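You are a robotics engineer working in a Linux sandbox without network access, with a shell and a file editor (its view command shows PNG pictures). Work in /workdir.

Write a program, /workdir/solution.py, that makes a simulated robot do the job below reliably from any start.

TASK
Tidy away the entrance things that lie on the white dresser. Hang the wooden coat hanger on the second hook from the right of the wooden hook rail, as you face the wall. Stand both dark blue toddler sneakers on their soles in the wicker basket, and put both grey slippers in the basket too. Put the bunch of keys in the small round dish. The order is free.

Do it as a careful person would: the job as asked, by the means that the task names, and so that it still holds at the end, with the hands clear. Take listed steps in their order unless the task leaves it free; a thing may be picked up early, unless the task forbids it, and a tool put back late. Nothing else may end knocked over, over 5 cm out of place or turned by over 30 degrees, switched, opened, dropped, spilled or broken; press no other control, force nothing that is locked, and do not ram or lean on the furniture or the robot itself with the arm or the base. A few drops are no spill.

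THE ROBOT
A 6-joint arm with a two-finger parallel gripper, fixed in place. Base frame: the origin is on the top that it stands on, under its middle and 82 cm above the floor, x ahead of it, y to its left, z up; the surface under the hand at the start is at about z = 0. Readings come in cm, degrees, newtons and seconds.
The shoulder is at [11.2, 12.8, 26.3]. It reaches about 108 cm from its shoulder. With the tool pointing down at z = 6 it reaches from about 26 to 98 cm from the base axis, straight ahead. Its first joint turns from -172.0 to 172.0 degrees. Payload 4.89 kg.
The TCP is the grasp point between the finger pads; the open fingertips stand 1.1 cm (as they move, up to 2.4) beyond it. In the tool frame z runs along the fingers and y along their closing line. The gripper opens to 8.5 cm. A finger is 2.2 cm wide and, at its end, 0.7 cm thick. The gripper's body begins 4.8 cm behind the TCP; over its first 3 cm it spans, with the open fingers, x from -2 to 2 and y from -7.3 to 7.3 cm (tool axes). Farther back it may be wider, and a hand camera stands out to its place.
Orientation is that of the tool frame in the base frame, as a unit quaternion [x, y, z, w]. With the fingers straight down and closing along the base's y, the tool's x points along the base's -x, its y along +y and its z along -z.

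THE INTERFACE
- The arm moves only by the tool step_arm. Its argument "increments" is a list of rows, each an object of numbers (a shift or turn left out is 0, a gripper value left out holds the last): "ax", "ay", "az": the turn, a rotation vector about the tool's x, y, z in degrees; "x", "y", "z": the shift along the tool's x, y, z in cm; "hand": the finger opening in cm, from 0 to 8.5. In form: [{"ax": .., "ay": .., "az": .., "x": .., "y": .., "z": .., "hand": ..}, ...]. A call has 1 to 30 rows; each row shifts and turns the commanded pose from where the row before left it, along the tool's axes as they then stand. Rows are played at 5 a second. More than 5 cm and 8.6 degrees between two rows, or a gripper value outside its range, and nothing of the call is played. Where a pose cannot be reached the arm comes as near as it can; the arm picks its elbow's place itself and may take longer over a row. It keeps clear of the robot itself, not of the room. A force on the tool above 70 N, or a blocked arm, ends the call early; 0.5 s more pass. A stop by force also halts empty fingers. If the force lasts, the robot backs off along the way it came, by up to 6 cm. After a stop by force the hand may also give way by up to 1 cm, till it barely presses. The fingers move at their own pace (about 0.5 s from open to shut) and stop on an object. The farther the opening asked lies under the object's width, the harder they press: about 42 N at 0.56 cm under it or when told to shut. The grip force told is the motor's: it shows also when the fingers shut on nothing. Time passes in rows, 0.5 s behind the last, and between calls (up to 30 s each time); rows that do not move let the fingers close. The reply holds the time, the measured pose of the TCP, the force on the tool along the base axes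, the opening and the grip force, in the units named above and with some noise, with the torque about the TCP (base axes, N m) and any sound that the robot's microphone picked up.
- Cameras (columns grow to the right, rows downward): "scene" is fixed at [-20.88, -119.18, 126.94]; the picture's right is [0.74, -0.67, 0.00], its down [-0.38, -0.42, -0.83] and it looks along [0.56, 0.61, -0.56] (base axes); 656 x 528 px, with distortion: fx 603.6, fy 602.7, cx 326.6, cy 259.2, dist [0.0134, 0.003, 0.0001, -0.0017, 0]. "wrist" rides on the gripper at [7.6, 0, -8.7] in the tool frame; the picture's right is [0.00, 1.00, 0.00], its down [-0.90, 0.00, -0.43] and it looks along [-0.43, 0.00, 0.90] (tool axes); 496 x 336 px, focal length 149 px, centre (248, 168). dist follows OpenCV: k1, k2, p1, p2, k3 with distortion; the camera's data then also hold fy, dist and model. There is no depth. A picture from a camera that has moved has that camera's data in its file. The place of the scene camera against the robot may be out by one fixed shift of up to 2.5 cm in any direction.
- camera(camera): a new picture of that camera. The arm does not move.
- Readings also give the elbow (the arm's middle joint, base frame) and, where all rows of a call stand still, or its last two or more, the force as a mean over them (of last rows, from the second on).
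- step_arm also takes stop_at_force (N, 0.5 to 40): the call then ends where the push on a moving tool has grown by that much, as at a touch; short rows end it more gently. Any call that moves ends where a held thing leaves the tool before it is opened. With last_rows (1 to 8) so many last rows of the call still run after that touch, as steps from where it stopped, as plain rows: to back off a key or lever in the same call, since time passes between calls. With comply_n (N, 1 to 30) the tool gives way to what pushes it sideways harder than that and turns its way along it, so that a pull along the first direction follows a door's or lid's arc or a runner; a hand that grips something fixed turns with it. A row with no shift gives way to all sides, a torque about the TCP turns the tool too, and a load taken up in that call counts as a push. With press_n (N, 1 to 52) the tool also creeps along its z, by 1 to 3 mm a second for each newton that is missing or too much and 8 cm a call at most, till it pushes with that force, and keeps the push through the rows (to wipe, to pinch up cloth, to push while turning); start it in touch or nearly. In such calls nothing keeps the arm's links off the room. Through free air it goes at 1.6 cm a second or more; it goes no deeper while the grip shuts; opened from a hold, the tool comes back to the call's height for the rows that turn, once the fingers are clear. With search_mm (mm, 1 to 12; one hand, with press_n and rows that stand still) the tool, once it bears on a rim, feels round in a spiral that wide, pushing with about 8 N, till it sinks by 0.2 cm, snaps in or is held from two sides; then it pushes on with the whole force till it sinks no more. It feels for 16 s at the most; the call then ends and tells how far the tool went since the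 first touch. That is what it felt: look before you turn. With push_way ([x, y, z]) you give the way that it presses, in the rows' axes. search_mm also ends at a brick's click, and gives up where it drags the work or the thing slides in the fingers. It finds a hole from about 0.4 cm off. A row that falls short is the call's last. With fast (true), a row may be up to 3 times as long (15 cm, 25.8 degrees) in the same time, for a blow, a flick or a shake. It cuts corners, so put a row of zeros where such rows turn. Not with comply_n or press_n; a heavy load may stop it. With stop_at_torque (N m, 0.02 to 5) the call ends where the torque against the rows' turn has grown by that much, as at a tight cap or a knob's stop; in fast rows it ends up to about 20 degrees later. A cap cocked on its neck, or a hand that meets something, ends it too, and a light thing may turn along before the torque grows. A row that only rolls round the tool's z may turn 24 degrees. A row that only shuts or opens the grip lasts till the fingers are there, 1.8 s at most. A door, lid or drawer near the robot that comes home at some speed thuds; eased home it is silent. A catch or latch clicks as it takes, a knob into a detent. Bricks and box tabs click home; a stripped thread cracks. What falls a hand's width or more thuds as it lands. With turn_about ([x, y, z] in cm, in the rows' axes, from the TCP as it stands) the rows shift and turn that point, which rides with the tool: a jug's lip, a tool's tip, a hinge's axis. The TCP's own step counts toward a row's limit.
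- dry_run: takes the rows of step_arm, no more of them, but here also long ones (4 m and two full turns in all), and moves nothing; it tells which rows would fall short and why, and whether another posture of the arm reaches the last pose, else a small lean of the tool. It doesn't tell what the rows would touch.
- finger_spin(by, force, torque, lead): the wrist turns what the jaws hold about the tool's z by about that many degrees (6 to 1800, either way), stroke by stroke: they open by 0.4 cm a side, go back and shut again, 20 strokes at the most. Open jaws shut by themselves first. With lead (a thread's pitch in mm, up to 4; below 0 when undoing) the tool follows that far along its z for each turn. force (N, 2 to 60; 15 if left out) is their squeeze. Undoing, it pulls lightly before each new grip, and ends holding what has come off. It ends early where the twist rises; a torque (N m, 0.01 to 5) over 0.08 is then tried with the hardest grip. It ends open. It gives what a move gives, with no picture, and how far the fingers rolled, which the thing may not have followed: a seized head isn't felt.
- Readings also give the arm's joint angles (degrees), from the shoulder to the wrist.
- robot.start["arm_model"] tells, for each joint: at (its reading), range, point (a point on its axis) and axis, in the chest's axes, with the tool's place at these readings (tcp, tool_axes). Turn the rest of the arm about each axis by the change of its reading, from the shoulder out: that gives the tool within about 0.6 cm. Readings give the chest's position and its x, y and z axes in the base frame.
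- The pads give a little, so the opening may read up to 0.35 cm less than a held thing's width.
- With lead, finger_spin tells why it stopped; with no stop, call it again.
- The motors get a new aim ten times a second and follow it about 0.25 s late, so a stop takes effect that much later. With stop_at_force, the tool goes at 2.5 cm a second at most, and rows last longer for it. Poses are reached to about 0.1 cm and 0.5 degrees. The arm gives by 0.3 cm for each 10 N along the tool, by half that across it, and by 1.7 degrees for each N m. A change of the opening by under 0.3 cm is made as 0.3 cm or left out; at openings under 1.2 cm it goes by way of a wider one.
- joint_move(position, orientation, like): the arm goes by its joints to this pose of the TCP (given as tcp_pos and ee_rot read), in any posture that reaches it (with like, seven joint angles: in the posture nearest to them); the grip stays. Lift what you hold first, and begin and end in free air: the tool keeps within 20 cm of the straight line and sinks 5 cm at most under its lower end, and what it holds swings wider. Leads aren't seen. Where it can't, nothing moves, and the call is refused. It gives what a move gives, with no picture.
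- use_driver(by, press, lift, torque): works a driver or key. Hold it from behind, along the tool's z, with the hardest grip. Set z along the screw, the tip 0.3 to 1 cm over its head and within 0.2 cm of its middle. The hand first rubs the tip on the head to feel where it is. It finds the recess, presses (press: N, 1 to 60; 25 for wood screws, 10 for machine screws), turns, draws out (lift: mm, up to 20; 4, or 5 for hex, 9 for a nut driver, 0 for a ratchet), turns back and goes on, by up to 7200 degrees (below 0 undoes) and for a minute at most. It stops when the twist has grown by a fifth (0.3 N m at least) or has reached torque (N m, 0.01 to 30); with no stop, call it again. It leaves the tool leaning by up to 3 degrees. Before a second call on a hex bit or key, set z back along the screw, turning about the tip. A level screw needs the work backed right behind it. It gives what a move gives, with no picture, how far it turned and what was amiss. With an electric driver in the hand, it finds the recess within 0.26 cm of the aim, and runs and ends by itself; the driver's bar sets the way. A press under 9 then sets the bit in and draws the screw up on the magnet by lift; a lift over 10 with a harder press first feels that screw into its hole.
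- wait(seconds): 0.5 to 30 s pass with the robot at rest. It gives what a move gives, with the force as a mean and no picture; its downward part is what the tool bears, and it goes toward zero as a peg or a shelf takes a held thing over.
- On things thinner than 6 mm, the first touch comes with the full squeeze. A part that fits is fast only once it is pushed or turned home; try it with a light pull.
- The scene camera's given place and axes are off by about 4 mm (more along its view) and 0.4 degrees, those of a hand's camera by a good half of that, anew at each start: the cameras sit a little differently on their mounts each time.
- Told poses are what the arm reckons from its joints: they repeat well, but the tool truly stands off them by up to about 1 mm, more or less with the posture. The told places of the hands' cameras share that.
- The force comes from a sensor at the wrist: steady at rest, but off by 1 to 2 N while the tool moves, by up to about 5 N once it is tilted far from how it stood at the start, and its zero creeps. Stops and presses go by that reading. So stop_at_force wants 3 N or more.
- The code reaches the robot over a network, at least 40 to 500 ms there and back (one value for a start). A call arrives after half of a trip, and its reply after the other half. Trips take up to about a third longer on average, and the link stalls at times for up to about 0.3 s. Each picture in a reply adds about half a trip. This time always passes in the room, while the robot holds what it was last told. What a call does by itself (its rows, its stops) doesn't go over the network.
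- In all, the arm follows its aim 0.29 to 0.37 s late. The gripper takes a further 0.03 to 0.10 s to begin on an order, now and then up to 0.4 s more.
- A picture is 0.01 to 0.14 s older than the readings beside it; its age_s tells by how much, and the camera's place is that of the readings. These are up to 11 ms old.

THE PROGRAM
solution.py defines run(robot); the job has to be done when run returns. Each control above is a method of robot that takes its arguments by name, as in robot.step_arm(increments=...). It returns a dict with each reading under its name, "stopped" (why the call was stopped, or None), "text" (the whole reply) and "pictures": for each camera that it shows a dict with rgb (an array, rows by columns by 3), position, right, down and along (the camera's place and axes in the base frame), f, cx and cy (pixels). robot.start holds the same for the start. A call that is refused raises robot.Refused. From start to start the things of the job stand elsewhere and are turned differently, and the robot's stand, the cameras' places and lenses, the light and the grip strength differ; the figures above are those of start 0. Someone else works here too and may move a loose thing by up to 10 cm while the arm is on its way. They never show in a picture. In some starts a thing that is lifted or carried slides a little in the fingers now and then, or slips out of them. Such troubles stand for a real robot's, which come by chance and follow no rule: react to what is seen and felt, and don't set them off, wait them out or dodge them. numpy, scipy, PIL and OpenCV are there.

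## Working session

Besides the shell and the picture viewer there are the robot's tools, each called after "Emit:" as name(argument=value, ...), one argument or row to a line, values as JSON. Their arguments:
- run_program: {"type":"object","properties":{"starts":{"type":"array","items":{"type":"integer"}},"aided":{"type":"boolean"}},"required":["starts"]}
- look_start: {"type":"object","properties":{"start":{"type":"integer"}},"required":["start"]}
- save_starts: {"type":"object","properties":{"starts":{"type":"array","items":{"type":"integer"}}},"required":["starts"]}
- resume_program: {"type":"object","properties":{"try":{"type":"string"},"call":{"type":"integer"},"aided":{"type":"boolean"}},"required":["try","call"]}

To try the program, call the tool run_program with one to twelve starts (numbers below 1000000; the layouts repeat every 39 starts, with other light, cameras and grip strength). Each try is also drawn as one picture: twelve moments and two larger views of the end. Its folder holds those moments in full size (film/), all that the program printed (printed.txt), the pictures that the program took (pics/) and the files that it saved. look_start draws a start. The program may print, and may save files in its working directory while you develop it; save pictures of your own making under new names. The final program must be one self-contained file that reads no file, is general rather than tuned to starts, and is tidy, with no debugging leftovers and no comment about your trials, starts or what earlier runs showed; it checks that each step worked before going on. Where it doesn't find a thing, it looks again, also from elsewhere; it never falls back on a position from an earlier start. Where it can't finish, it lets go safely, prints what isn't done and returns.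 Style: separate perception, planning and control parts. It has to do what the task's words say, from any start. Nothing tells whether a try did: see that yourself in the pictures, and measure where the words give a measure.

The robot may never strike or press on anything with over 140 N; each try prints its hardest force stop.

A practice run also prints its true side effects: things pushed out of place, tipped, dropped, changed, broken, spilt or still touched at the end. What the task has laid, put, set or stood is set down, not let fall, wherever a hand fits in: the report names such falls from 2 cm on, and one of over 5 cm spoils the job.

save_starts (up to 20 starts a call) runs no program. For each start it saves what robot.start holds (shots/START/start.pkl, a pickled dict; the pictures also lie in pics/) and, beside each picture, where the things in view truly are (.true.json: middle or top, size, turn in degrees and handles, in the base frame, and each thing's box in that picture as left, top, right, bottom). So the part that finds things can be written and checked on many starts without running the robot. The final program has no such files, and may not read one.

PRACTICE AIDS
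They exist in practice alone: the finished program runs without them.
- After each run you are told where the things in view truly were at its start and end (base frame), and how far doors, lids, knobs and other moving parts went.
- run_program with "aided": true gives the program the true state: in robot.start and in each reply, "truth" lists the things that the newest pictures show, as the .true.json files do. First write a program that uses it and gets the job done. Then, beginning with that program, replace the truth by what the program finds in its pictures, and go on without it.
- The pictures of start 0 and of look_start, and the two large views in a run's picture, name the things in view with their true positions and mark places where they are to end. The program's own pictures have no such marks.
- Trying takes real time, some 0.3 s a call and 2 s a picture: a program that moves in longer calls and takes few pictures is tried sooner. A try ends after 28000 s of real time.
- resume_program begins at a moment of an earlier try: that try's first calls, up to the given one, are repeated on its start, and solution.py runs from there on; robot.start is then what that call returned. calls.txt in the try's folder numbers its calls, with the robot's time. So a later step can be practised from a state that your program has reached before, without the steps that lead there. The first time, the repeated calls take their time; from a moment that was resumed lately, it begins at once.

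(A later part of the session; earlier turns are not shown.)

```bash
cd /workdir/dev; cat src/60_job.py
```

```text
# =============================================================================
# The job: look, plan, act and check, step by step
# =============================================================================

ROUNDS, TRIES = 4, 3                         # rounds over all things, tries for each in a round
BUMPS = 4                                    # in all


class Unsafe(Exception):
    """It would not be safe to go on."""


@dataclass
class Load:
    """What the hand holds: its pose in the tool frame, and the grasp that would put it back."""
    thing: Thing
    hold: Pose
    grasp: Grasp
    free_opening: float

    def __post_init__(self):
        self.first_hold = self.hold

    @property
    def kind(self):
        return self.thing.sighting.kind

    @property
    def balls(self):
        return placed(self.kind.balls, self.hold)


class Tidier:
    """Does the job with an arm, in a scene."""

    def __init__(self, robot):
        self.arm, self.scene = Arm(robot), Scene()
        self.load = None
        self.way_out = []                    # the poses that lead the hand back into free air

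    # ---- Moving ---------------------------------------------------------------

    @property
    def obstacles(self):
        return travel_obstacles(self.scene, self.load and self.load.thing)

    def check_load(self):
        if self.load and not self.arm.holds():
            thing, self.load = self.load.thing, None
            thing.expect_at(Pose((*self.arm.pose.p[:2], 0), thing.pose.R))
            thing.handled = True
            raise Trouble(f"the {thing.name} slipped out of the fingers")

    def move(self, goal, **how):
        """Go to a pose in a straight line.  True on arrival."""
        arrived = self.arm.straight(goal, **how)
        self.check_load()
        return arrived

    def withdraw(self):
        """Take the way out, also past a stop as the fingers come off something."""
        while self.way_out:
            with suppress(OutOfReach):
                if not self.move(self.way_out[0]):
                    self.move(self.way_out[0])
            del self.way_out[0]

    def travel(self, goal, opening=None):
        """Go to a pose by a route through free air."""
        arm = self.arm
        self.withdraw()
        rise = plan_rise(arm.aim, hand_balls(arm.opening), CLUTTER_HEIGHT + 2.5)
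        if rise:                             # the hand has been left among the things
            self.move(rise)
        for _ in range(3):
            target = joints_for(goal, slack=3)
            route = None if target is None else plan_route(
                arm.joints, target, self.obstacles, max(arm.opening, opening or 0),
                self.load and self.load.balls)
            if route is None:
                raise OutOfReach("no clear route")
            arrived = arm.along(route, goal, opening=opening)
            self.check_load()
            if arrived:
                return
        raise OutOfReach("the arm did not arrive")

    # ---- Looking --------------------------------------------------------------

    def view(self, picture=None, past_load=False):
        arm = self.arm
        balls = robot_balls(arm.joints, arm.pose, arm.opening)
        if past_load and self.load:
            balls = np.vstack([balls, placed(self.load.balls, arm.pose)])
        return View(picture or arm.picture(), balls)

    def look(self, target, toward, distance, wide=False):
        """A view of a target from about that distance, and direction in the wall's frame."""
        axes = self.scene.wall.R
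        for further in (0, 6, 14):
            pose = plan_look(np.asarray(target, float), axes @ toward, distance + further,
                             self.obstacles, self.arm.joints, axes[:, 0] if wide else None)
            with suppress(OutOfReach):
                if pose is not None:
                    self.travel(pose, None if self.load else FULL_OPENING)
                    break
        return self.view(past_load=True)

    def look_into_basket(self):
        views = [self.look(self.scene.basket.pose.p, -UP, 44 if self.load else 35, wide=True)]
        self.scene.follow_basket(views)
        return views

    def find_basket(self):
        """Look about from the start pose, which is high above everything."""
        home, views = self.arm.joints, [self.view(self.arm.robot.start["pictures"]["wrist"])]
        for swing in (0, 50, -50, 100, -100):
            for roll in (-70, 70):
                with suppress(OutOfReach):
                    self.travel(tool_at(np.clip(home + (swing, 0, 0, 0, 0, roll), *JOINT_RANGE.T)))
                    views.append(self.view())
            for basket in search(BASKET, views, around(SHOULDER, 110)):
                if basket.convincing():
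                    if basket.pose.local(SHOULDER)[1] > 0:
                        basket.pose = basket.pose @ Pose(R=rot_z(180))
                    self.scene.basket.sighting = basket
                    return
        raise Trouble("the basket was not found")

    def find_wall(self):
        """Find the rail on the wall behind the basket, and measure the hook from close by."""
        scene = self.scene
        scene.wall = scene.basket.pose @ RAIL_FROM_BASKET
        for along in (0, -25, 25):
            views = [self.look(scene.wall.world((along, -2, 65)), (0, 1, -0.25), 38, wide=True)]
            rail = find_rail(views, scene.wall @ Pose((along, 0, 0)))
            if rail.convincing():
                break
        else:
            raise Trouble("the hook rail was not found")
        scene.wall = rail.pose
        self.measure_hook(views, (-0.5 * np.sign(scene.hook.local(SHOULDER)[0]),))

    def measure_hook(self, views, slants):
        scene = self.scene
        views = views + [self.look(scene.hook.world((0, -4, 65)), (slant, 1, -0.1), 26, wide=True)
                         for slant in slants]
        scene.wall = measure_wall(views, scene.wall)

    def survey(self, shift=0.0):
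        """Look all over the dresser."""
        spots = (-10, -58), (18, -60), (46, -58), (46, -28), (18, -28), (-10, -30)
        targets = self.scene.wall.world([(x + shift, y, 0) for x, y in spots])
        self.scene.take_stock([self.look(target, -UP, 42, wide=True) for target in targets])

    def find(self, thing):
        """Look for a thing: where it was, also from the sides, and then everywhere."""
        if thing.sighting:
            views = []
            for toward in (-UP, (0.4, 0.2, -1), (-0.4, 0.2, -1)):
                views.append(self.look((*thing.pose.p[:2], 0), toward, 32))
                if self.scene.follow(thing, views, reach=26):
                    return
            if not thing.handled:
                self.scene.mirages.append(thing.sighting)
        thing.sighting = None
        for shift in (-8, 8):
            self.survey(shift)
            if thing.sighting:
                return
        raise Trouble(f"no sign of the {thing.name}")

    def see_load(self, view):
        """Measure how the load sits in the fingers."""
        load, tool = self.load, self.arm.pose
        if load.kind is HANGER:
            seen = see_held_hanger(view, tool, load.hold, load.first_hold)
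        else:
            seen = see_held_shoe(load.kind.squashed(load.hold.R[1], self.arm.opening),
                                 view, tool, load.hold)
        if seen.convincing(0.8):
            load.hold = tool.inverse() @ seen.pose

    # ---- Picking up and letting go ----------------------------------------------

    def reach_for(self, thing, plan):
        """Bring the fingers close to a thing, following it if it is moved.  Gives the grasp."""
        def stayed():
            return np.less(planned_at.gap(thing.pose), (1.0, 8)).all()

        hidden = False                       # seen in its place, though not from over the grasp
        for _ in range(5):
            planned_at, grasp = thing.pose, plan(thing.sighting, near_obstacles(self.scene, thing))
            if grasp is None:
                raise Trouble(f"no way to take the {thing.name}")
            self.travel(grasp.hover, max(grasp.opening, 6.0))    # shut fingers block the view
            found = self.scene.follow(thing, [self.view()])
            if (found or hidden) and stayed():
                self.way_out = [grasp.hover]
                near = grasp.carried(thing.pose @ planned_at.inverse()).near
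                self.move(near, opening=grasp.opening)
                if self.scene.confirm(thing, self.view()):
                    self.way_out = [self.arm.aim, grasp.hover]
                    return grasp.carried(thing.pose @ planned_at.inverse())
                self.withdraw()
                found = self.scene.follow(thing, [self.view()])
            if not found:
                self.find(thing)
                hidden = stayed()
        raise Trouble(f"the {thing.name} did not stay in place")

    def pick(self, thing, plan):
        """Take a thing between the fingers and lift it."""
        grasp = self.reach_for(thing, plan)
        self.move(grasp.tool, step=1.0, touch=5)
        if self.arm.pose.gap(grasp.tool)[0] > 0.7 or not self.scene.confirm(thing, self.view()):
            self.scene.failed_grasps.append(grasp.tool)
            raise Trouble(f"the fingers did not get round the {thing.name}")
        self.arm.fingers(0.0)
        hooked = thing is self.scene.hanger and thing.sighting.middle[2] > 3     # over a rim, maybe
        self.lift(thing, grasp, max(self.arm.opening + 1.1, 5.4), CARRYING_HEIGHT + 9 * hooked)
        for _ in range(3):                   # it may hang lower than it was taken
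            self.see_load(self.view())
            rise = plan_rise(self.arm.aim, self.load.balls)
            if rise is None:
                return
            self.move(rise)

    def lift(self, thing, grasp, free_opening, height):
        tool = self.arm.pose
        if not self.arm.holds():
            self.arm.fingers(grasp.opening)
            raise Trouble(f"the fingers missed the {thing.name}")
        hold = tool.inverse() @ thing.pose
        if thing in self.scene.shoes and thing.pose.tilt < 20:
            hold.p[1] -= hold.world(3 * UP)[1]                   # the fingers have centred it
        self.load = Load(thing, hold, grasp, min(free_opening, FULL_OPENING))
        rise = tool.moved((height - thing.sighting.floor) * UP)
        obstacles = near_obstacles(self.scene, thing)
        if obstacles.clearance_along(rise.line_to(tool), self.arm.opening) > -0.3:
            self.way_out = [rise]
        else:
            self.way_out = [tool.moved(UP), grasp.near.moved(UP), grasp.hover]
        self.withdraw()
        thing.expect_at(self.arm.pose @ hold)

    def set_down(self, drop, below, firmly):
        """Lower the load till it touches, let go and draw the hand back.

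        If it touches early, it is pushed on firmly, which levels it if it hangs askew.
        """
        def short():
            return self.arm.pose.p[2] - drop.tool.p[2]

        self.way_out = [drop.hover]
        self.move(drop.tool.moved(-below * UP), step=0.6, touch=6)
        if 1.0 < short() < 6:
            self.move(drop.tool, step=0.5, touch=firmly)
        if short() > 4.2:
            raise Trouble(f"something is in the way of the {self.load.thing.name}")
        load = self.load
        self.let_go()
        if load.kind.soft_width:
            self.shake_off(load)
        self.withdraw()

    def shake_off(self, load, rise=4.5):
        """A soft thing may cling to a pad; a new grip that opens slowly frees it."""
        low = self.arm.aim
        if len(self.way_out) > 1:                                # the hand leaves sideways
            return
        for _ in range(3):
            self.move(low.moved(rise * UP))
            if not came_along(load.thing.sighting, self.view(), rise):
                return
            self.move(low.moved(-0.5 * UP), step=0.6, touch=6)
            for opening in (1.0, 3.2, 3.6, 4.0, 4.4, load.free_opening):
                self.arm.fingers(opening)

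    def let_go(self):
        load, self.load = self.load, None
        load.thing.expect_at(self.arm.pose @ load.hold)
        load.thing.handled = True
        self.arm.release(load.free_opening)
        if abs(self.arm.pose.R[2, 1]) > sin(40):                 # a finger is under the thing
            self.way_out.insert(0, self.arm.pose.back(6))

    def put_back(self):
        """Lay the load down where it was taken, or on the place chosen for that."""
        grasp = self.load.grasp
        if apart(self.arm.aim.p, grasp.tool.p) > 6:
            self.travel(plan_rise(grasp.hover, self.load.balls) or grasp.hover)
        self.way_out = [grasp.near, grasp.hover]
        if self.move(grasp.near, touch=7):
            self.move(grasp.tool.moved(-0.3 * UP), step=0.6, touch=6)
        self.let_go()

    def put_down(self):
        """Lay the load down right under the hand."""
        self.way_out = [self.arm.aim]
        self.move(Pose((*self.arm.aim.p[:2], 2), self.arm.aim.R), touch=7)
        self.let_go()

    # ---- The shoes ----------------------------------------------------------------

    def stow_shoe(self, shoe):
        scene = self.scene
        self.pick(shoe, plan_shoe_grasp)

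        def plan():
            return plan_shoe_in_basket(self.load, self.arm.pose, scene.basket.pose,
                                       near_obstacles(scene, shoe))

        drop = plan()
        for turn in range(4):
            if drop is None:
                break
            self.travel(drop.hover)
            picture = self.arm.picture()
            self.see_load(self.view(picture))
            if turn == 0 and not scene.confirm_basket(self.view(picture, past_load=True)):
                self.look_into_basket()
            drop = plan()
            if drop and np.less(drop.hover.gap(self.arm.pose), (2.5, 15)).all():
                self.move(drop.hover)
                self.set_down(drop, below=3.5, firmly=10)
                return
        self.stand_aside()

    def stand_aside(self):
        """Stand the held shoe on a free part of the dresser, to take it anew."""
        thing = self.load.thing
        drop = plan_shoe_aside(self.load, self.arm.pose, self.scene.wall,
                               near_obstacles(self.scene, thing))
        if drop is None:
            raise Trouble(f"no place for the {thing.name}")
        self.travel(drop.hover)
        self.set_down(drop, below=3.5, firmly=10)

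    def check_shoe(self, shoe):
        scene, views = self.scene, self.look_into_basket()
        if not (shoe.sighting and scene.in_basket(shoe.sighting)
                and scene.follow(shoe, views, reach=8) and scene.is_stowed(shoe)):
            for other in scene.shoes:        # they may have been pushed about
                if other is not shoe and other.sighting and scene.in_basket(other.sighting):
                    scene.follow(other, views, reach=8)
            self.find(shoe)
        return scene.is_stowed(shoe)

    # ---- The hanger -----------------------------------------------------------------

    def hang_hanger(self, hanger):
        if hanger.handled:                   # a try has failed, so make sure of the hook
            self.measure_hook([], (-0.6, 0, 0.6))
        hook, at_wall = self.scene.hook, Obstacles(wall_boxes(self.scene.wall, with_fittings=False))
        self.pick(hanger, partial(plan_hanger_grasp, hook=hook, at_wall=at_wall))
        load, taken = self.load, self.load.grasp
        load.free_opening = HANGER_OPENING
        load.grasp = plan_hanger_aside(load.first_hold, self.scene.wall,
                                       near_obstacles(self.scene, hanger)) or taken
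        if taken.makeshift:
            return self.put_back()
        if load.first_hold.gap(load.hold)[1] > 25 and not hanger.handled:
            raise Trouble("the hanger has sagged in the fingers")
        if not any(self.thread_hanger(hook, at_wall) for _ in range(TRIES)):
            raise Trouble("the hanger's loop did not come to rest on the hook")
        self.way_out = [self.arm.pose.back(4), self.arm.pose.back(12)]
        self.let_go()
        self.withdraw()

    def thread_hanger(self, hook, at_wall):
        """Lead the hanger's loop over the hook and lower it.  True if the hook bears it."""
        def plan():
            found = plan_threading(hook, self.load.hold, at_wall)
            if found is None:
                raise Trouble("the hanger sits too crookedly in the fingers")
            return found

        path = plan()
        for stage in (0, 1, 1, 1):           # till two looks agree on how it sits in the fingers
            self.travel(path[stage])
            self.see_load(self.view())
            path = plan()
            if np.less(path[1].gap(self.arm.pose), (2.5, 10)).all():
                break
        path = path[1:]
        for index, pose in enumerate([*path, path[-1].moved(-1.8 * UP)]):
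            how = {"step": 1.0} if index < 2 else {"step": 0.4, "touch": 4}
            if not self.move(pose, **how):
                return self.arm.pose.gap(path[-1])[0] < 1.9
            self.way_out.insert(0, pose)
        return False

    def check_hanger(self, hanger):
        hook = self.scene.hook
        for slant in (0, 0.5, -0.5) if hanger.handled else ():
            view = self.look(hook.world((0, -4, 58)), (slant, 1, -0.15), 30, wide=True)
            hanging = find_hanging([view], hook)
            if hanging:
                hanger.sighting = hanging
                return True
        places = [thing.pose.p for thing in (hanger, self.scene.basket) if thing.sighting]
        if not (hanger.handled and any(self.find_fallen_hanger(hanger, p) for p in places)):
            self.find(hanger)
        return False

    def find_fallen_hanger(self, hanger, near):
        """It may stand or lean on something, so look from high up and from several sides."""
        scene = self.scene
        x, y, _ = scene.wall.local(near)
        place = Pose(scene.wall.world((x, min(y, -16), 0)))
        hanger.sighting = Sighting(HANGER, place, 0.0, 0.0)
        scene.keep_out = [Box(place, (-28, -28, 0), (28, 28, 33))]
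        away = np.sign(x - scene.wall.local(SHOULDER)[0])
        views = [self.look(place.world(10 * UP), (away * across, ahead, -1), 46, wide=True)
                 for across, ahead in ((0, 0.1), (1.1, 0.1), (0.9, 1.1), (-0.3, 0.9))]
        scene.keep_out = []
        scene.follow_basket(views)
        if not scene.follow(hanger, views, reach=36):
            hanger.sighting = None
        return hanger.sighting is not None

    # ---- The keys -------------------------------------------------------------------

    def put_keys_in_dish(self, keys):
        dish = self.scene.dish
        self.find(dish)
        self.pick_keys(keys)
        self.carry_keys(stop_short=9)
        self.scene.follow(dish, [self.view(past_load=True)])
        self.set_down(self.carry_keys(), below=0, firmly=4)

    def carry_keys(self, stop_short=0.0):
        """Carry the keys toward the dish.  Gives their drop."""
        scene, load = self.scene, self.load
        obstacles = near_obstacles(scene, scene.keys, scene.dish)
        drop = plan_keys_drop(scene.dish.pose, load, self.arm.joints, obstacles)
        if drop is None:
            raise Trouble("no way to the dish")
        path = plan_keys_carry(load, self.arm.aim, drop, obstacles)
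        if path is None:
            self.way_out = [Pose((*self.arm.aim.p[:2], drop.hover.p[2]), self.arm.aim.R)]
            self.travel(drop.hover)
        else:
            ahead = [pose for pose in path[1:] if apart(pose.p, drop.tool.p) >= stop_short]
            self.arm.through([path[0], *ahead])
            self.check_load()
        return drop

    def pick_keys(self, keys):
        """Draw the keys into reach if need be, pinch them and lift them."""
        for _ in range(5):
            grasp = self.reach_for(keys, partial(plan_keys_grasp, wall=self.scene.wall))
            self.move(grasp.tool.moved(1.5 * UP), step=1.0, touch=5)
            if not self.scene.confirm(keys, self.view()):
                self.find(keys)
            elif grasp.slide is not None:
                self.slide_keys(keys, grasp)
            else:
                self.arm.pinch_flat(grasp.tool)
                self.lift_keys(keys, grasp)
                return
        raise Trouble("the keys could not be brought into reach")

    def lift_keys(self, keys, grasp):
        arm, obstacles = self.arm, near_obstacles(self.scene, keys)
        shift = plan_keys_freeing(keys.sighting, arm.aim, arm.opening, obstacles)
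        if shift.any() and arm.holds():
            self.move(arm.aim.moved(shift + 0.1 * UP), step=0.6)
            keys.expect_at(keys.pose.moved(shift))
            grasp = grasp.carried(Pose(shift))
        self.lift(keys, grasp, arm.opening + 0.9, DISH_HEIGHT)

    def slide_keys(self, keys, grasp):
        self.move(grasp.tool.moved(-0.8 * UP), step=0.5, touch=4)
        pressed = self.arm.pose.moved(-0.25 * UP)
        self.move(pressed)
        self.move(pressed.moved(grasp.slide), step=1.0)
        self.way_out = [self.arm.pose.moved(2 * UP), grasp.hover.moved(grasp.slide)]
        self.withdraw()
        keys.expect_at(keys.pose.moved(grasp.slide))
        if not self.scene.follow(keys, [self.view()], reach=np.linalg.norm(grasp.slide) + 6):
            self.find(keys)

    def check_keys(self, keys):
        scene = self.scene
        if keys.handled and scene.dish.sighting:
            for toward in (-UP, (-0.4, 0.2, -1)):
                views = [self.look(scene.dish.pose.p, toward, 20)]
                scene.follow(scene.dish, views)
                if scene.keys_are_in_dish(views):
                    return True
        self.find(keys)
        return False

    # ---- The whole ------------------------------------------------------------------

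    @contextmanager
    def recovering(self):
        """After trouble, go on with the hand empty and in free air."""
        try:
            yield
        except Trouble as trouble:
            print(f"Trouble: {trouble}.")
            self.recover()

    def recover(self):
        for unload in (self.put_back, self.put_back, self.put_down):
            with suppress(Trouble):
                self.check_load()
                if self.load:
                    unload()
        with suppress(Trouble):
            self.withdraw()
        if self.load or self.arm.bumps >= BUMPS:
            raise Unsafe
        self.arm.rest(1.0)

    def work_on(self, thing, step, check):
        """Do a step and check it, a few times if need be, as long as the thing is found."""
        for _ in range(TRIES):
            if thing.sighting:
                with self.recovering():
                    step(thing)
            if self.inspect(thing, check) or thing.sighting is None:
                return

    def inspect(self, thing, check):
        thing.done = False
        with self.recovering():
            thing.done = check(thing)
        return thing.done

    def tidy(self):
        scene = self.scene
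        chores = [*[(shoe, self.stow_shoe, self.check_shoe) for shoe in scene.shoes],
                  (scene.hanger, self.hang_hanger, self.check_hanger),
                  (scene.keys, self.put_keys_in_dish, self.check_keys)]
        self.find_basket()
        self.find_wall()
        self.survey()
        for _ in range(ROUNDS):
            scene.mirages.clear()
            for thing, step, check in chores:
                if not thing.done:
                    self.work_on(thing, step, check)
            if all(self.inspect(thing, check) for thing, _, check in reversed(chores)):
                return


def run(robot):
    tidier = Tidier(robot)
    with suppress(Unsafe), tidier.recovering():
        tidier.tidy()
    scene = tidier.scene
    left = [thing.name for thing in scene.loose if not thing.done and thing is not scene.dish]
    print("Not done: " + ", ".join(left) + "." if left else "Everything is tidied away.")
```

```bash
cd /workdir/dev; cat src/40_planning.py
```

```text
# =============================================================================
# Planning: what is in the way, routes, and where to look, grip and let go
# =============================================================================

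UPPER_ARM_BALLS = np.vstack([[[0, 14, 0, 6.3]], ball_row((0, 13.8, 8), (0, 13.8, 35), 4.8, 5),
                             [[0, 14, UPPER_ARM, 6.3]]])
FOREARM_BALLS = np.vstack([[[0, 2, 0, 6.2]], ball_row((0, 0.7, 8), (0, 0.7, 32), 4.2, 5),
                           ball_row((0, -1.5, FOREARM), (0, 6, FOREARM), 4.3, 3)])
WRIST_BALLS = ball_row((-2.2, 0, 0), (6, 0, 0), 4.3, 3)
FINGER_BALLS = 12                            # the first of hand_balls
CARRYING_HEIGHT = BASKET_HEIGHT + 2.5


def hand_balls(opening):
    """Balls that cover the hand, in the tool frame."""
    tip, pad = fingertip(opening), opening / 2
    sides = list(itertools.product((-1, 1), (-1, 1)))
    knuckle = (4.7 + 0.13 * opening - 0.004 * opening ** 2 + 0.35, -6.3 - 0.28 * opening)
    balls = [[0.5 * a, b * (pad + 0.65), tip - back, 0.65]
             for back in (0.65, 1.9, 3.2) for a, b in sides]
    for y, z in np.linspace((pad + 2.15, tip - 5.1), knuckle, 3):
        balls += [[a, b * y, z, 1.1] for a, b in sides]
    balls += [[0, 2.2, -8.8, 3.0], [0, -2.2, -8.8, 3.0], [-4, 0, -10.7, 2.1],
              [8.2, 0.6, -10, 2.0], [8.2, -0.6, -10, 2.0], [5.3, 0, -12, 1.2]]
    return np.vstack([balls, ball_row((0, 0, -12.8), (0, 0, -26.5), 4.3, 5)])


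def placed(balls, frame):
    return np.c_[frame.world(balls[:, :3]), balls[:, 3]]


def robot_balls(q, tool, opening):
    """Balls that cover what the wrist camera can see of the robot."""
    balls = [placed(hand_balls(opening)[:-8], tool)]
    if q is not None:
        upper, fore = link_frames(q)[:2]
        balls += [placed(UPPER_ARM_BALLS, upper), placed(FOREARM_BALLS, fore)]
    return np.vstack(balls)


def lowest(balls):
    return float((balls[:, 2] - balls[:, 3]).min())


def ball_gap(some, others):
    spans = cdist(some[:, :3], others[:, :3]) - some[:, 3:] - others[:, 3]
    return float(spans.min(initial=np.inf))


def box_gap(balls, boxes):
    return min([float((box.distance(balls[:, :3]) - balls[:, 3]).min()) for box in boxes],
               default=np.inf)


@dataclass
class Obstacles:
    """What the robot has to keep off, besides itself and the dresser's top."""
    boxes: list = field(default_factory=list)
    balls: np.ndarray = field(default_factory=lambda: np.zeros((0, 4)))
    failed_grasps: list = field(default_factory=list)

    def gap(self, balls):
        return min(box_gap(balls, self.boxes), ball_gap(balls, self.balls))

    def clearance(self, q, opening, load=None):
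        """The least gap of the robot, with its load, to anything."""
        upper, fore, wrist, tool = link_frames(q)
        upper, fore = placed(UPPER_ARM_BALLS, upper), placed(FOREARM_BALLS, fore)
        wrist, hand = placed(WRIST_BALLS, wrist), placed(hand_balls(opening), tool)
        arm = np.vstack([upper[3:], fore, wrist, hand[FINGER_BALLS:]])
        front = hand if load is None else np.vstack([hand, placed(load, tool)])
        every = np.vstack([upper[3:], fore, wrist, front])
        return min(self.gap(every), lowest(arm),
                   box_gap(every, ROBOT_STAND), ball_gap(np.vstack([wrist, front]), upper) - 1.8,
                   ball_gap(front, fore[:6]), ball_gap(front, fore[6:]) + 0.8, wrist_gap(q))

    def clearance_along(self, poses, opening, load=None):
        """The least gap, or spare reach, over tool poses that follow each other."""
        path = joints_along(poses)
        if path is None:
            return -np.inf
        return min(min(self.clearance(q, opening, load), spare_reach(q)) for q in path)


def wall_boxes(wall, with_fittings=True):
    """The wall, and the layer before it in which hooks and cupboards stand out."""
    boxes = [Box(wall, (-200, 0, -10), (200, 50, 250))]
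    if with_fittings:
        boxes.append(Box(wall, (-200, -11.5, 36), (200, 0, 80)))
    return boxes


def basket_walls(basket):
    walls = []
    for turn in range(4):
        out, half = BASKET_INSIDE[turn % 2], BASKET_OUTSIDE[1 - turn % 2]
        foot = basket @ Pose(R=rot_z(90 * turn)) @ Pose((out, 0, 0), rot_y(BASKET_FLARE))
        walls.append(Box(foot, (0, -half, 0), (1.5, half, BASKET_HEIGHT + 0.2)))
    return walls


def near_obstacles(scene, *without):
    """For work close to the dresser, each thing counts with its own shape."""
    things = [sighting.balls for sighting in scene.sightings(*without)]
    return Obstacles(wall_boxes(scene.wall) + basket_walls(scene.basket.pose),
                     np.vstack([scene.clutter, *things]), scene.failed_grasps)


def travel_obstacles(scene, held=None):
    """For free travel, all that lies on the dresser counts as one layer of clutter."""
    if scene.wall is None:
        return Obstacles()
    clutter = Box(Pose(), (-200, -200, -10), (200, 200, CLUTTER_HEIGHT))
    basket = Box(scene.basket.pose, (*-BASKET_OUTSIDE, 0), (*BASKET_OUTSIDE, BASKET_HEIGHT))
    obstacles = Obstacles(wall_boxes(scene.wall) + [clutter, basket] + scene.keep_out)
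    if scene.hanger.sighting and held is not scene.hanger:
        obstacles.balls = scene.hanger.sighting.balls
    return obstacles


def plan_route(start, goal, obstacles, opening, load=None):
    """Joint angles to pass through from start to goal, or None if no way is clear."""
    def gap(q):
        return obstacles.clearance(q, opening, load)

    def clear(a, b):
        steps = np.linspace(a, b, 2 + int(np.abs(b - a) @ (0.4, 0.4, 0.3, 0.15, 0.15, 0.15)))
        near_end = np.minimum(np.abs(steps - start).max(1), np.abs(steps - goal).max(1)) < 12
        return all(gap(q) >= (end_margin if near else margin) for q, near in zip(steps, near_end))

    def shifted(q, inward, rise):
        tool = tool_at(q)
        return joints_for(tool.moved(rise * UP - inward * heading(bearing(tool.p - SHOULDER))))

    ends = min(gap(start), gap(goal))
    margin, end_margin = np.clip(ends - 0.3, 0.8, 2.0), min(ends - 0.3, 2.0)
    routes = [[start, goal]]
    for inward, rise in [(0, 6), (0, 12), (8, 8), (8, 18), (18, 0), (18, 12), (-10, 12), (30, 10)]:
        a, b = shifted(start, inward, rise), shifted(goal, inward, rise)
        routes += [[start, *via, goal] for via in ([a], [b], [a, b])
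                   if all(q is not None for q in via)]
    for swing, lift, bend in itertools.product((0, -25, 25, -50, 50), (5, 25), (105, 75)):
        hub = (start + goal) / 2
        hub[:5] = hub[0] + swing, lift, bend, lift + bend, 90
        routes.append([start, hub, goal])
        routes.append([start, np.r_[hub[:5], start[5]], np.r_[hub[:5], goal[5]], goal])
    routes.sort(key=lambda r: np.sum(np.abs(np.diff(r, axis=0)) @ (1, 1, 0.7, 0.3, 0.3, 0.1)))
    return next((r for r in routes if all(map(clear, r, r[1:]))), None)


def plan_rise(tool, balls, height=CARRYING_HEIGHT):
    """Where the tool has to go to lift its balls to a height; None if it need not or cannot."""
    lack = height - lowest(placed(balls, tool))
    inward = heading(bearing(SHOULDER - tool.p))
    goals = (tool.moved(lack * UP + nearer * inward) for nearer in range(0, 13, 2) if lack > 1.5)
    return next((goal for goal in goals if (path := joints_along(tool.line_to(goal)))
                 and spare_reach(path[-1]) > 1), None)


def plan_look(target, toward, distance, obstacles, now, wide=None):
    """A tool pose whose camera sees target from about that direction and distance.

    The target comes to lie in the part of the picture that the hand leaves free,
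    and the picture's long side along the direction wide, if one is given.
    """
    toward = unit(toward)
    side = unit(np.cross(toward, UP if abs(toward[2]) < 0.9 else (1, 0, 0)))
    base = np.c_[side, np.cross(toward, side), toward]
    options = []
    for tilt in range(0, 61, 10):
        for way, roll, scale in itertools.product(range(0, 360 if tilt else 1, 45),
                                                  range(0, 360, 30), (1, 1.25, 1.55)):
            axes = base @ rot_z(way) @ rot_x(tilt) @ rot_z(roll - way)
            pose = Pose(target - axes @ (LENS + (0, 0, distance * scale)), axes)
            q = joints_for(pose)
            if q is not None:
                effort = np.abs(q - now) @ (0.05, 0.05, 0.05, 0.05, 0.05, 0.08)
                askew = 0 if wide is None else 50 * (1 - (axes[:, 1] @ wide) ** 2)
                options.append((askew + tilt + 60 * (scale - 1) + effort, q, pose))
    options.sort(key=lambda option: option[0])
    return next((pose for _, q, pose in options
                 if obstacles.clearance(q, FULL_OPENING) > 2.5), None)


@dataclass
class Grasp:
    """Where the tool takes a thing, how wide it opens, and where it comes from."""
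    tool: Pose
    opening: float
    hover: Pose
    near: Pose
    slide: np.ndarray = None         # for a thing that is only drawn along: by how much
    makeshift: bool = False          # it only serves to lay the thing down better

    @staticmethod
    def at(tool, opening, run=7.0):
        return Grasp(tool, opening, tool.back(run).moved((13 - run) * UP), tool.back(run))

    def carried(self, motion):
        """The same grasp of the thing after it has made a motion."""
        return replace(self, tool=motion @ self.tool, hover=motion @ self.hover,
                       near=motion @ self.near)

    def clearance(self, obstacles, enough):
        """The least gap on the way in.  Where a grasp has failed, it counts as tight."""
        gap = obstacles.clearance_along([self.tool], self.opening)
        if any(np.less(self.tool.gap(tool), (1.5, 7)).all() for tool in obstacles.failed_grasps):
            gap = min(gap, 0.3)
        if gap < enough:
            return gap
        poses = [self.hover, *self.near.line_to(self.tool, 4)]
        return min(gap, obstacles.clearance_along(poses, self.opening))


@dataclass
class Drop:
    """Where the tool sets a thing down, and where it comes from."""
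    tool: Pose
    hover: Pose


def best_of(options, clearance_of, enough, least=0.0):
    """The cheapest (cost, option) that is clear enough, else the best trade of both.

    clearance_of takes an option and the gap under which it is of no interest.
    """
    chosen, value = None, -np.inf
    for cost, option in sorted(options, key=lambda pair: pair[0]):
        wanted = max(least, (value + cost) / 30)
        if wanted >= enough:
            break
        gap = clearance_of(option, wanted)
        if gap >= wanted:
            chosen, value = option, 30 * min(gap, enough) - cost
    return chosen


def best_grasp(options, make, obstacles, enough, least=0.0):
    option = best_of(options, lambda o, gap: make(*o).clearance(obstacles, gap), enough, least)
    return None if option is None else make(*option)


def low_grasp(point, yaw, pitch, opening, lean=0.0):
    """A grasp whose open fingertips reach down to the height of the point."""
    low_corner = FINGER_HALF_WIDTH * abs(sin(pitch)) + opening / 2 * abs(sin(lean))
    tips = Pose(np.add(point, low_corner * UP), tool_axes(yaw, pitch, lean))
    return Grasp.at(tips.back(fingertip(opening)), opening, run=5.0)


def spare_places(wall, margin):
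    """Places on the dresser in easy reach, by a margin farther from its edge than the robot."""
    area = Box(wall, (-30, wall.local(SHOULDER)[1] + margin, 0), (60, -24, 0))
    return [place for place in area.floor(3).reshape(-1, 3) if 42 < apart(place, SHOULDER) < 82]


# ---- Shoes ------------------------------------------------------------------

def roll_of(shoe):
    """How far a shoe is rolled about its length."""
    return bearing((shoe.R[2, 2], shoe.R[2, 1]))


def plan_shoe_grasp(sighting, obstacles):
    """Take a shoe across its waist, tilting only as far as room and reach ask."""
    kind, shoe = sighting.kind, sighting.pose
    roll = roll_of(shoe)
    square = (roll + 45) % 90 - 45                   # the lean at which the pads lie flat on it
    if abs(roll) < 45:
        places = [(x, 0, 4.0 if kind is SNEAKER else 3.6) for x in (-1.5, -2.5, -3.8)]
    else:                                            # shallow, to leave its lower edge free
        places = [(x, sin(roll) * (kind is SNEAKER), 2.1) for x in (1.2, 2.6)]
    options = []
    for flip, place, skew, (opening, aside), pitch, lean in itertools.product(
            (0, 180), places, (0, -7, 7), ((7.2, 0), (6.2, 0), (7.8, 1.1), (7.8, -1.1)),
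            (0, 12, 24, 36, -12, -24), (0, 8, -8, 16, -16, 24, -24, 32, -32)):
        askew = abs(lean - square * cos(flip))
        cost = (10 * (flip > 0) + 5 * places.index(place) + abs(skew) + 8 * (opening != 7.2)
                + 0.5 * abs(pitch) + 1.2 * askew)
        options.append((cost, (flip, place, skew, opening, aside, pitch, lean)))

    def grasp(flip, place, skew, opening, aside, pitch, lean):
        point = shoe.world(place) + aside * heading(shoe.yaw + 90)
        low_corner = fingertip(4) + (opening / 2 + 0.7) * abs(sin(lean)) + 0.4 * abs(sin(pitch))
        point[2] = max(point[2], sighting.floor + low_corner + 0.5)
        return Grasp.at(Pose(point, tool_axes(shoe.yaw + flip + skew, pitch, lean)), opening)

    return best_grasp(options, grasp, obstacles, enough=1.2, least=-0.3)


def plan_shoe_drop(load, now, frame, spots, obstacles, most_tilt, leans):
    """Set a held shoe down across a frame's x, on one of its spots: (cost, x, y).

    Beside a wall the hand only has room if it leans away, and the shoe with it.
    Of equally good ways, the one nearest to the tool's pose now is taken.
    """
    kind, hold, width = load.kind, load.hold, load.free_opening
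    balls, corners = load.balls, hold.world(kind.corners)
    middle = hold.world(kind.corners.mean(0) * UP)
    toe_turn, here = bearing(tool_axes(0) @ hold.R[:, 0]), frame.local(now.world(middle))
    options = []
    for toe, lean, pitch in itertools.product((90, -90), range(-leans, leans + 1, 4),
                                              range(-36, 37, 6)):
        axes = frame.R @ tool_axes(toe - toe_turn, pitch, lean)
        shoe = Pose(R=axes @ hold.R)
        slope = np.degrees(np.arcsin(abs(shoe.R[2, 0])))
        if shoe.tilt <= most_tilt and slope < 20:
            cost = (1.5 if kind is SNEAKER else 0.3) * abs(roll_of(shoe)) + 1.5 * slope \
                + 0.2 * abs(lean) + 0.1 * abs(pitch) + 0.15 * now.gap(Pose(R=axes))[1]
            options += [(cost + extra + 0.8 * np.hypot(x - here[0], y - here[1]), (axes, x, y))
                        for extra, x, y in spots]

    def drop(axes, x, y):
        spot = frame.world((x, y, 0)) - axes @ middle
        spot[2] = frame.p[2] - (corners @ axes.T)[:, 2].min()
        return Drop(Pose(spot, axes), Pose(spot + (BASKET_HEIGHT + 2.0) * UP, axes))

    def clearance(option, wanted):
        d = drop(*option)
        gap = obstacles.clearance_along([d.tool], width)
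        if gap < wanted:
            return gap
        return min(gap, obstacles.clearance_along(d.hover.line_to(d.tool), width - 1, balls) + 0.4)

    option = best_of(options, clearance, enough=0.7, least=-0.6)
    return None if option is None else drop(*option)


def plan_shoe_in_basket(load, now, basket, obstacles):
    """Slippers go to the basket's ends; that leaves its middle for the sneakers to stand in."""
    if load.kind is SLIPPER:
        slots, most_tilt = (10.8, 10.4, 9.6, 8.5, 6.5, 4.0, 0.0), 180
    else:
        slots, most_tilt = (3.75, 4.3, 3.2, 5.2, 2.2, 0.0, 6.5, 8.0), 16
    spots = [(12 * abs(slot - slots[0]) + 5 * abs(across), side * slot, across)
             for slot in slots for side in (1, -1) for across in (0, 0.8, -0.8)]
    floor = basket.moved(BASKET_FLOOR * UP)
    return plan_shoe_drop(load, now, floor, spots, obstacles, most_tilt, leans=28)


def plan_shoe_aside(load, now, wall, obstacles):
    """Stand a shoe on a free part of the dresser, so nearly upright that it rolls onto its sole."""
    place = max(spare_places(wall, 2), key=lambda p: obstacles.gap(np.array([[*p[:2], 3, 0]])))
    frame = Pose(place, rot_z(bearing(place - SHOULDER)))
    spots = [(abs(x) + abs(y), x, y) for x in (0, -5, 5) for y in (0, -5, 5)]
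    return plan_shoe_drop(load, now, frame, spots, obstacles, most_tilt=180, leans=56)


# ---- The hanger -------------------------------------------------------------

HANGER_OPENING = 6.3

# The way of the loop's middle onto a hook, in the hook's frame, and how far the
# hanger's foot is swung out from the wall, so that its wood clears the lower prong.
THREADING = np.array([[0.0, -16.0, 70.4, 26], [0.0, -9.7, 70.4, 26], [0.0, -8.2, 69.5, 26],
                      [0.2, -7.0, 68.1, 26], [0.5, -6.25, 66.5, 26], [0.6, -5.5, 65.2, 23],
                      [0.5, -4.9, 64.3, 14]])


def plan_threading(hook, hold, obstacles, skews=(0, 4, -4, 8, -8, 12, -12)):
    """Tool poses that bring a held hanger before the bare wall, to the hook and onto it.

    The hanger is turned a little askew to the wall if the arm asks for that.
    """
    def path(skew):
        return [hanger_at(hook, hold.R[2, 2] > 0, *step, skew) @ hold.inverse()
                for step in (THREADING[0] - (0, 2, 12, 0), *THREADING)]

    skew = best_of([(abs(skew), skew) for skew in skews],
                   lambda skew, _: obstacles.clearance_along(path(skew), HANGER_OPENING),
                   enough=1.2, least=0.3)
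    return None if skew is None else path(skew)


def plan_hanger_grasp(sighting, obstacles, hook, at_wall):
    """Take an arm of the hanger near its middle, so that the hand can also hang it up."""
    hanger = sighting.pose
    faces = [face for face in (hanger, hanger @ HANGER_OVERTURNED) if face.tilt < 120]
    slants = [(a, 0) for a in (0, 5, -5, 10, -10)] + [(0, a) for a in (4, -4, 8, -8)]
    options = [(4 * (out - 6.5) + abs(pitch) + 2 * abs(lean) + 3 * abs(skew),
                (face, side * out, pitch, lean, skew))
               for face, side, out, pitch, (lean, skew) in itertools.product(
                   faces, (-1, 1), (6.5, 7.5, 9, 10.5), range(-40, 41, 4), slants)]

    def grasp(face, out, pitch, lean, skew):
        point = hanger_arm(out) * (1, 1, 0)
        deeper = np.clip(face.world(point)[2] - 2.0, 0, 1.0)         # where there is room under it
        point[2] = (fingertip(3.5) - fingertip(HANGER_OPENING)) * cos(pitch) - deeper - 0.05
        inward = HANGER_SLOPE if out < 0 else 180 - HANGER_SLOPE
        return low_grasp(point, inward + skew, pitch, HANGER_OPENING, lean).carried(face)

    def clearance(option, wanted):
        g = grasp(*option)
        gap = g.clearance(obstacles, wanted)
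        if gap < wanted or plan_threading(hook, g.tool.inverse() @ hanger, at_wall, (0, 4, -4)):
            return gap
        return -np.inf

    option = best_of(options, clearance, enough=1.2)
    return plan_hanger_rescue(sighting, obstacles) if option is None else grasp(*option)


def plan_hanger_rescue(sighting, obstacles):
    """Take a hanger that lies awkwardly by any part of its wood that the fingers get round."""
    parts = [(8 + 2 * abs(x), HANGER_BAR.mean(0) + (x, 0, 0), 0, 15) for x in range(-12, 13, 3)]
    parts += [(3 * (out - 6), hanger_arm(side * out), -side * HANGER_SLOPE, 90)
              for side in (-1, 1) for out in (6, 9, 12, 15)]
    options = []
    for (cost, point, along, step), flip, pitch in itertools.product(
            parts, (0, 180), range(-45, 46, 15)):
        for roll in range(0, 360, step):
            tool = sighting.pose @ Pose(point, tool_axes(along + flip, pitch, roll))
            tips = np.abs(tool.R[2]) @ (FINGER_HALF_WIDTH, HANGER_OPENING / 2 + 0.7, fingertip(2))
            short = max(0, tips - tool.p[2])                     # the dresser keeps it up
            if tool.tilt > 100 and short < 2.0:
                options.append((cost + 0.3 * abs(pitch) + 20 * abs(sin(roll)) - 0.2 * tool.tilt,
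                                tool.moved(short * UP)))

    def clearance(tool, wanted):
        rest = sighting.balls[np.linalg.norm(sighting.balls[:, :3] - tool.p, axis=1) > 5]
        return Grasp.at(tool, HANGER_OPENING).clearance(
            replace(obstacles, balls=np.vstack([obstacles.balls, rest])), wanted)

    tool = best_of(options, clearance, enough=1.8, least=0.2)
    return None if tool is None else replace(Grasp.at(tool, HANGER_OPENING), makeshift=True)


def plan_hanger_aside(hold, wall, obstacles):
    """The grasp that lays the held hanger on a free place, as flat as the hand allows, or None."""
    face = hold if hold.R[2, 2] < 0 else hold @ HANGER_OVERTURNED
    axis = unit(np.cross(UP, face.R[2]))
    for tipping in range(0, 91, 5):                  # till the hand is clear of the dresser
        tipped = Pose(R=Rotation.from_rotvec(tipping * axis, degrees=True).as_matrix())
        tool = tipped.moved(-lowest(placed(HANGER.balls, tipped)) * UP) @ face.inverse()
        if lowest(placed(hand_balls(HANGER_OPENING)[FINGER_BALLS:], tool)) > 1.5:
            break
    tool = tool.moved(-0.8 * UP)                     # the balls stand out from the wood
    options = [(abs(apart(place, SHOULDER) - 75) + 0.3 * abs(turn),
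                Pose(place, wall.R @ rot_z(turn)))
               for place in spare_places(wall, 12) for turn in range(-175, 176, 25)]

    def grasp(place):
        return Grasp.at(place @ tool, HANGER_OPENING, run=5.0)

    def room(place, wanted):
        gap = obstacles.gap(placed(HANGER.balls, place))
        return gap if gap < wanted else min(gap, grasp(place).clearance(obstacles, 0) + 1.5)

    place = best_of(options, room, enough=3.0, least=1.5)
    return None if place is None else grasp(place)


# ---- The keys ---------------------------------------------------------------

def plan_keys_pinch(sighting, obstacles):
    """Pinch the flat keys between their ring and an upper key's tip; that takes an upright hand."""
    options = [(0.2 * abs(angle) + 2 * pitch, (angle, side, pitch))
               for angle, side, pitch in itertools.product(KEY_FAN[1:], (90, -90), (0, 4))]

    def grasp(angle, side, pitch):
        middle = sighting.pose.world(KEY_RING + (KEY_LENGTH - KEY_RING_RADIUS) / 2 * heading(angle))
        yaw = sighting.pose.yaw + angle + side
        return low_grasp((*middle[:2], 0), yaw, pitch, FULL_OPENING)

    return best_grasp(options, grasp, obstacles, enough=1.0, least=0.2)


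def room_to_rise(balls, obstacles):
    """The least gap of something that is lifted off the dresser; a rim may overhang it."""
    return min(obstacles.gap(placed(balls, Pose(rise * UP))) for rise in range(4))


def plan_keys_freeing(sighting, tool, opening, obstacles):
    """How far to draw the pinched keys aside, so that they catch on nothing as they rise."""
    def room(shift, _):
        if shift.any() and obstacles.clearance_along([tool.moved(shift)], opening) < 0.2:
            return -np.inf
        return room_to_rise(placed(sighting.balls, Pose(shift)), obstacles)

    shifts = [(4 * length, length * heading(way))
              for length in range(4) for way in range(0, 360 if length else 1, 20)]
    return best_of(shifts, room, enough=1.5, least=-np.inf)


def plan_keys_slide(sighting, obstacles, wall):
    """Press the shut fingers on the keys and draw them to where they can be pinched.

    They go no nearer to the dresser's front edge than they, or the robot, already are.
    """
    keys = sighting.pose
    inward = bearing(SHOULDER - keys.p)
    front = min(wall.local(keys.p)[1], wall.local(SHOULDER)[1])

    def room(shift, wanted):
        end = replace(sighting, pose=keys.moved(shift))
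        if wall.local(end.pose.p)[1] < front or plan_keys_pinch(end, obstacles) is None:
            return -np.inf
        start = obstacles.gap(sighting.balls)
        way = min(obstacles.gap(placed(sighting.balls, Pose(share * shift)))
                  for share in np.linspace(0.2, 1, 9))
        return min(way if way < start - 0.1 else max(way, 1.0),
                   max(0.5 * room_to_rise(end.balls, obstacles), 0.2))

    shifts = [(length + 0.1 * abs(turn), length * heading(inward + turn))
              for length in range(4, 32, 2) for turn in range(-75, 76, 15)
              if apart(keys.p + length * heading(inward + turn), SHOULDER) < 88]
    shift = best_of(shifts, room, enough=1.5, least=0.2)
    if shift is None:
        return None

    def press(turn, pitch):
        axes = tool_axes(inward + 180 + turn, pitch)
        edge = (-FINGER_HALF_WIDTH * np.sign(pitch), 0, fingertip(0))
        heads = keys.world((-0.6, 0.4, KEYS_HEIGHT))
        return Grasp.at(Pose(heads - axes @ edge, axes), 0.0, run=4.0)

    def clearance(option, wanted):
        return min(press(*option).carried(Pose(share * shift)).clearance(obstacles, wanted)
                   for share in (0, 0.5, 1))

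    options = [(pitch + 0.1 * abs(turn), (turn, pitch))
               for pitch in range(5, 61, 5) for turn in range(-40, 41, 5)]
    option = best_of(options, clearance, enough=1.0)
    return None if option is None else replace(press(*option), slide=shift)


def plan_keys_grasp(sighting, obstacles, wall):
    return plan_keys_pinch(sighting, obstacles) or plan_keys_slide(sighting, obstacles, wall)


def plan_keys_drop(dish, load, joints, obstacles):
    """Lower the keys over the dish's middle till the opened fingertips are just over its side."""
    outward, width = bearing(dish.p - SHOULDER), load.free_opening
    middle = load.hold.world((-0.1, 0, 0.35))
    tips = block((-FINGER_HALF_WIDTH, FINGER_HALF_WIDTH), (-width / 2 - 0.7, width / 2 + 0.7),
                 (fingertip(width - 1),))

    def drop(turn, pitch):
        axes = tool_axes(outward + turn, pitch)
        reach = (tips - middle) @ axes.T
        side = np.interp(np.hypot(reach[:, 0], reach[:, 1]), (DISH_FLOOR_RADIUS, DISH_RADIUS),
                         (DISH_FLOOR, DISH_HEIGHT))
        tool = Pose(dish.p + (side - reach[:, 2]).max() * UP - axes @ middle, axes)
        return Drop(tool, tool.back(4).moved(8 * UP))

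    def clearance(option, wanted):
        d = drop(*option)
        q = joints_for(d.tool, slack=-2)
        if q is None or abs(q[5] - joints[5]) > 165:             # the wrist would have to unwind
            return -np.inf
        return obstacles.clearance_along(d.hover.line_to(d.tool, 3), width)

    yaw = tool_at(joints).yaw
    options = [(pitch + 0.02 * abs(wrap(outward + turn - yaw)), (turn, pitch))
               for pitch in range(0, 61, 3) for turn in range(-180, 180, 5 if pitch else 20)]
    option = best_of(options, clearance, enough=1.0)
    return None if option is None else drop(*option)


def plan_keys_carry(load, now, drop, obstacles):
    """Tool poses that take the keys to above their drop, no higher than the dish's rim asks.

    They are only held by the fingertips, so they are kept close over the bare dresser.
    """
    height = DISH_HEIGHT + 0.4 - lowest(placed(load.balls, Pose(R=drop.tool.R)))
    start, end = (Pose((*pose.p[:2], height), pose.R) for pose in (now, drop.tool))
    aside = heading(bearing(end.p - start.p) + 90)

    def path(detour, turned):
        corner = Pose(start.toward(end, 0.5).p + detour * aside, start.toward(end, turned).R)
        return [*start.line_to(corner, 7)[:-1], *corner.line_to(end, 7)]

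    options = [(2 * abs(detour) - turned, (detour, turned))
               for detour in range(-15, 16, 3) for turned in (0.5, 1)]
    option = best_of(options, lambda o, _: obstacles.clearance_along(path(*o), load.free_opening,
                                                                     load.balls), 3.0, least=0.5)
    return None if option is None else path(*option)
```

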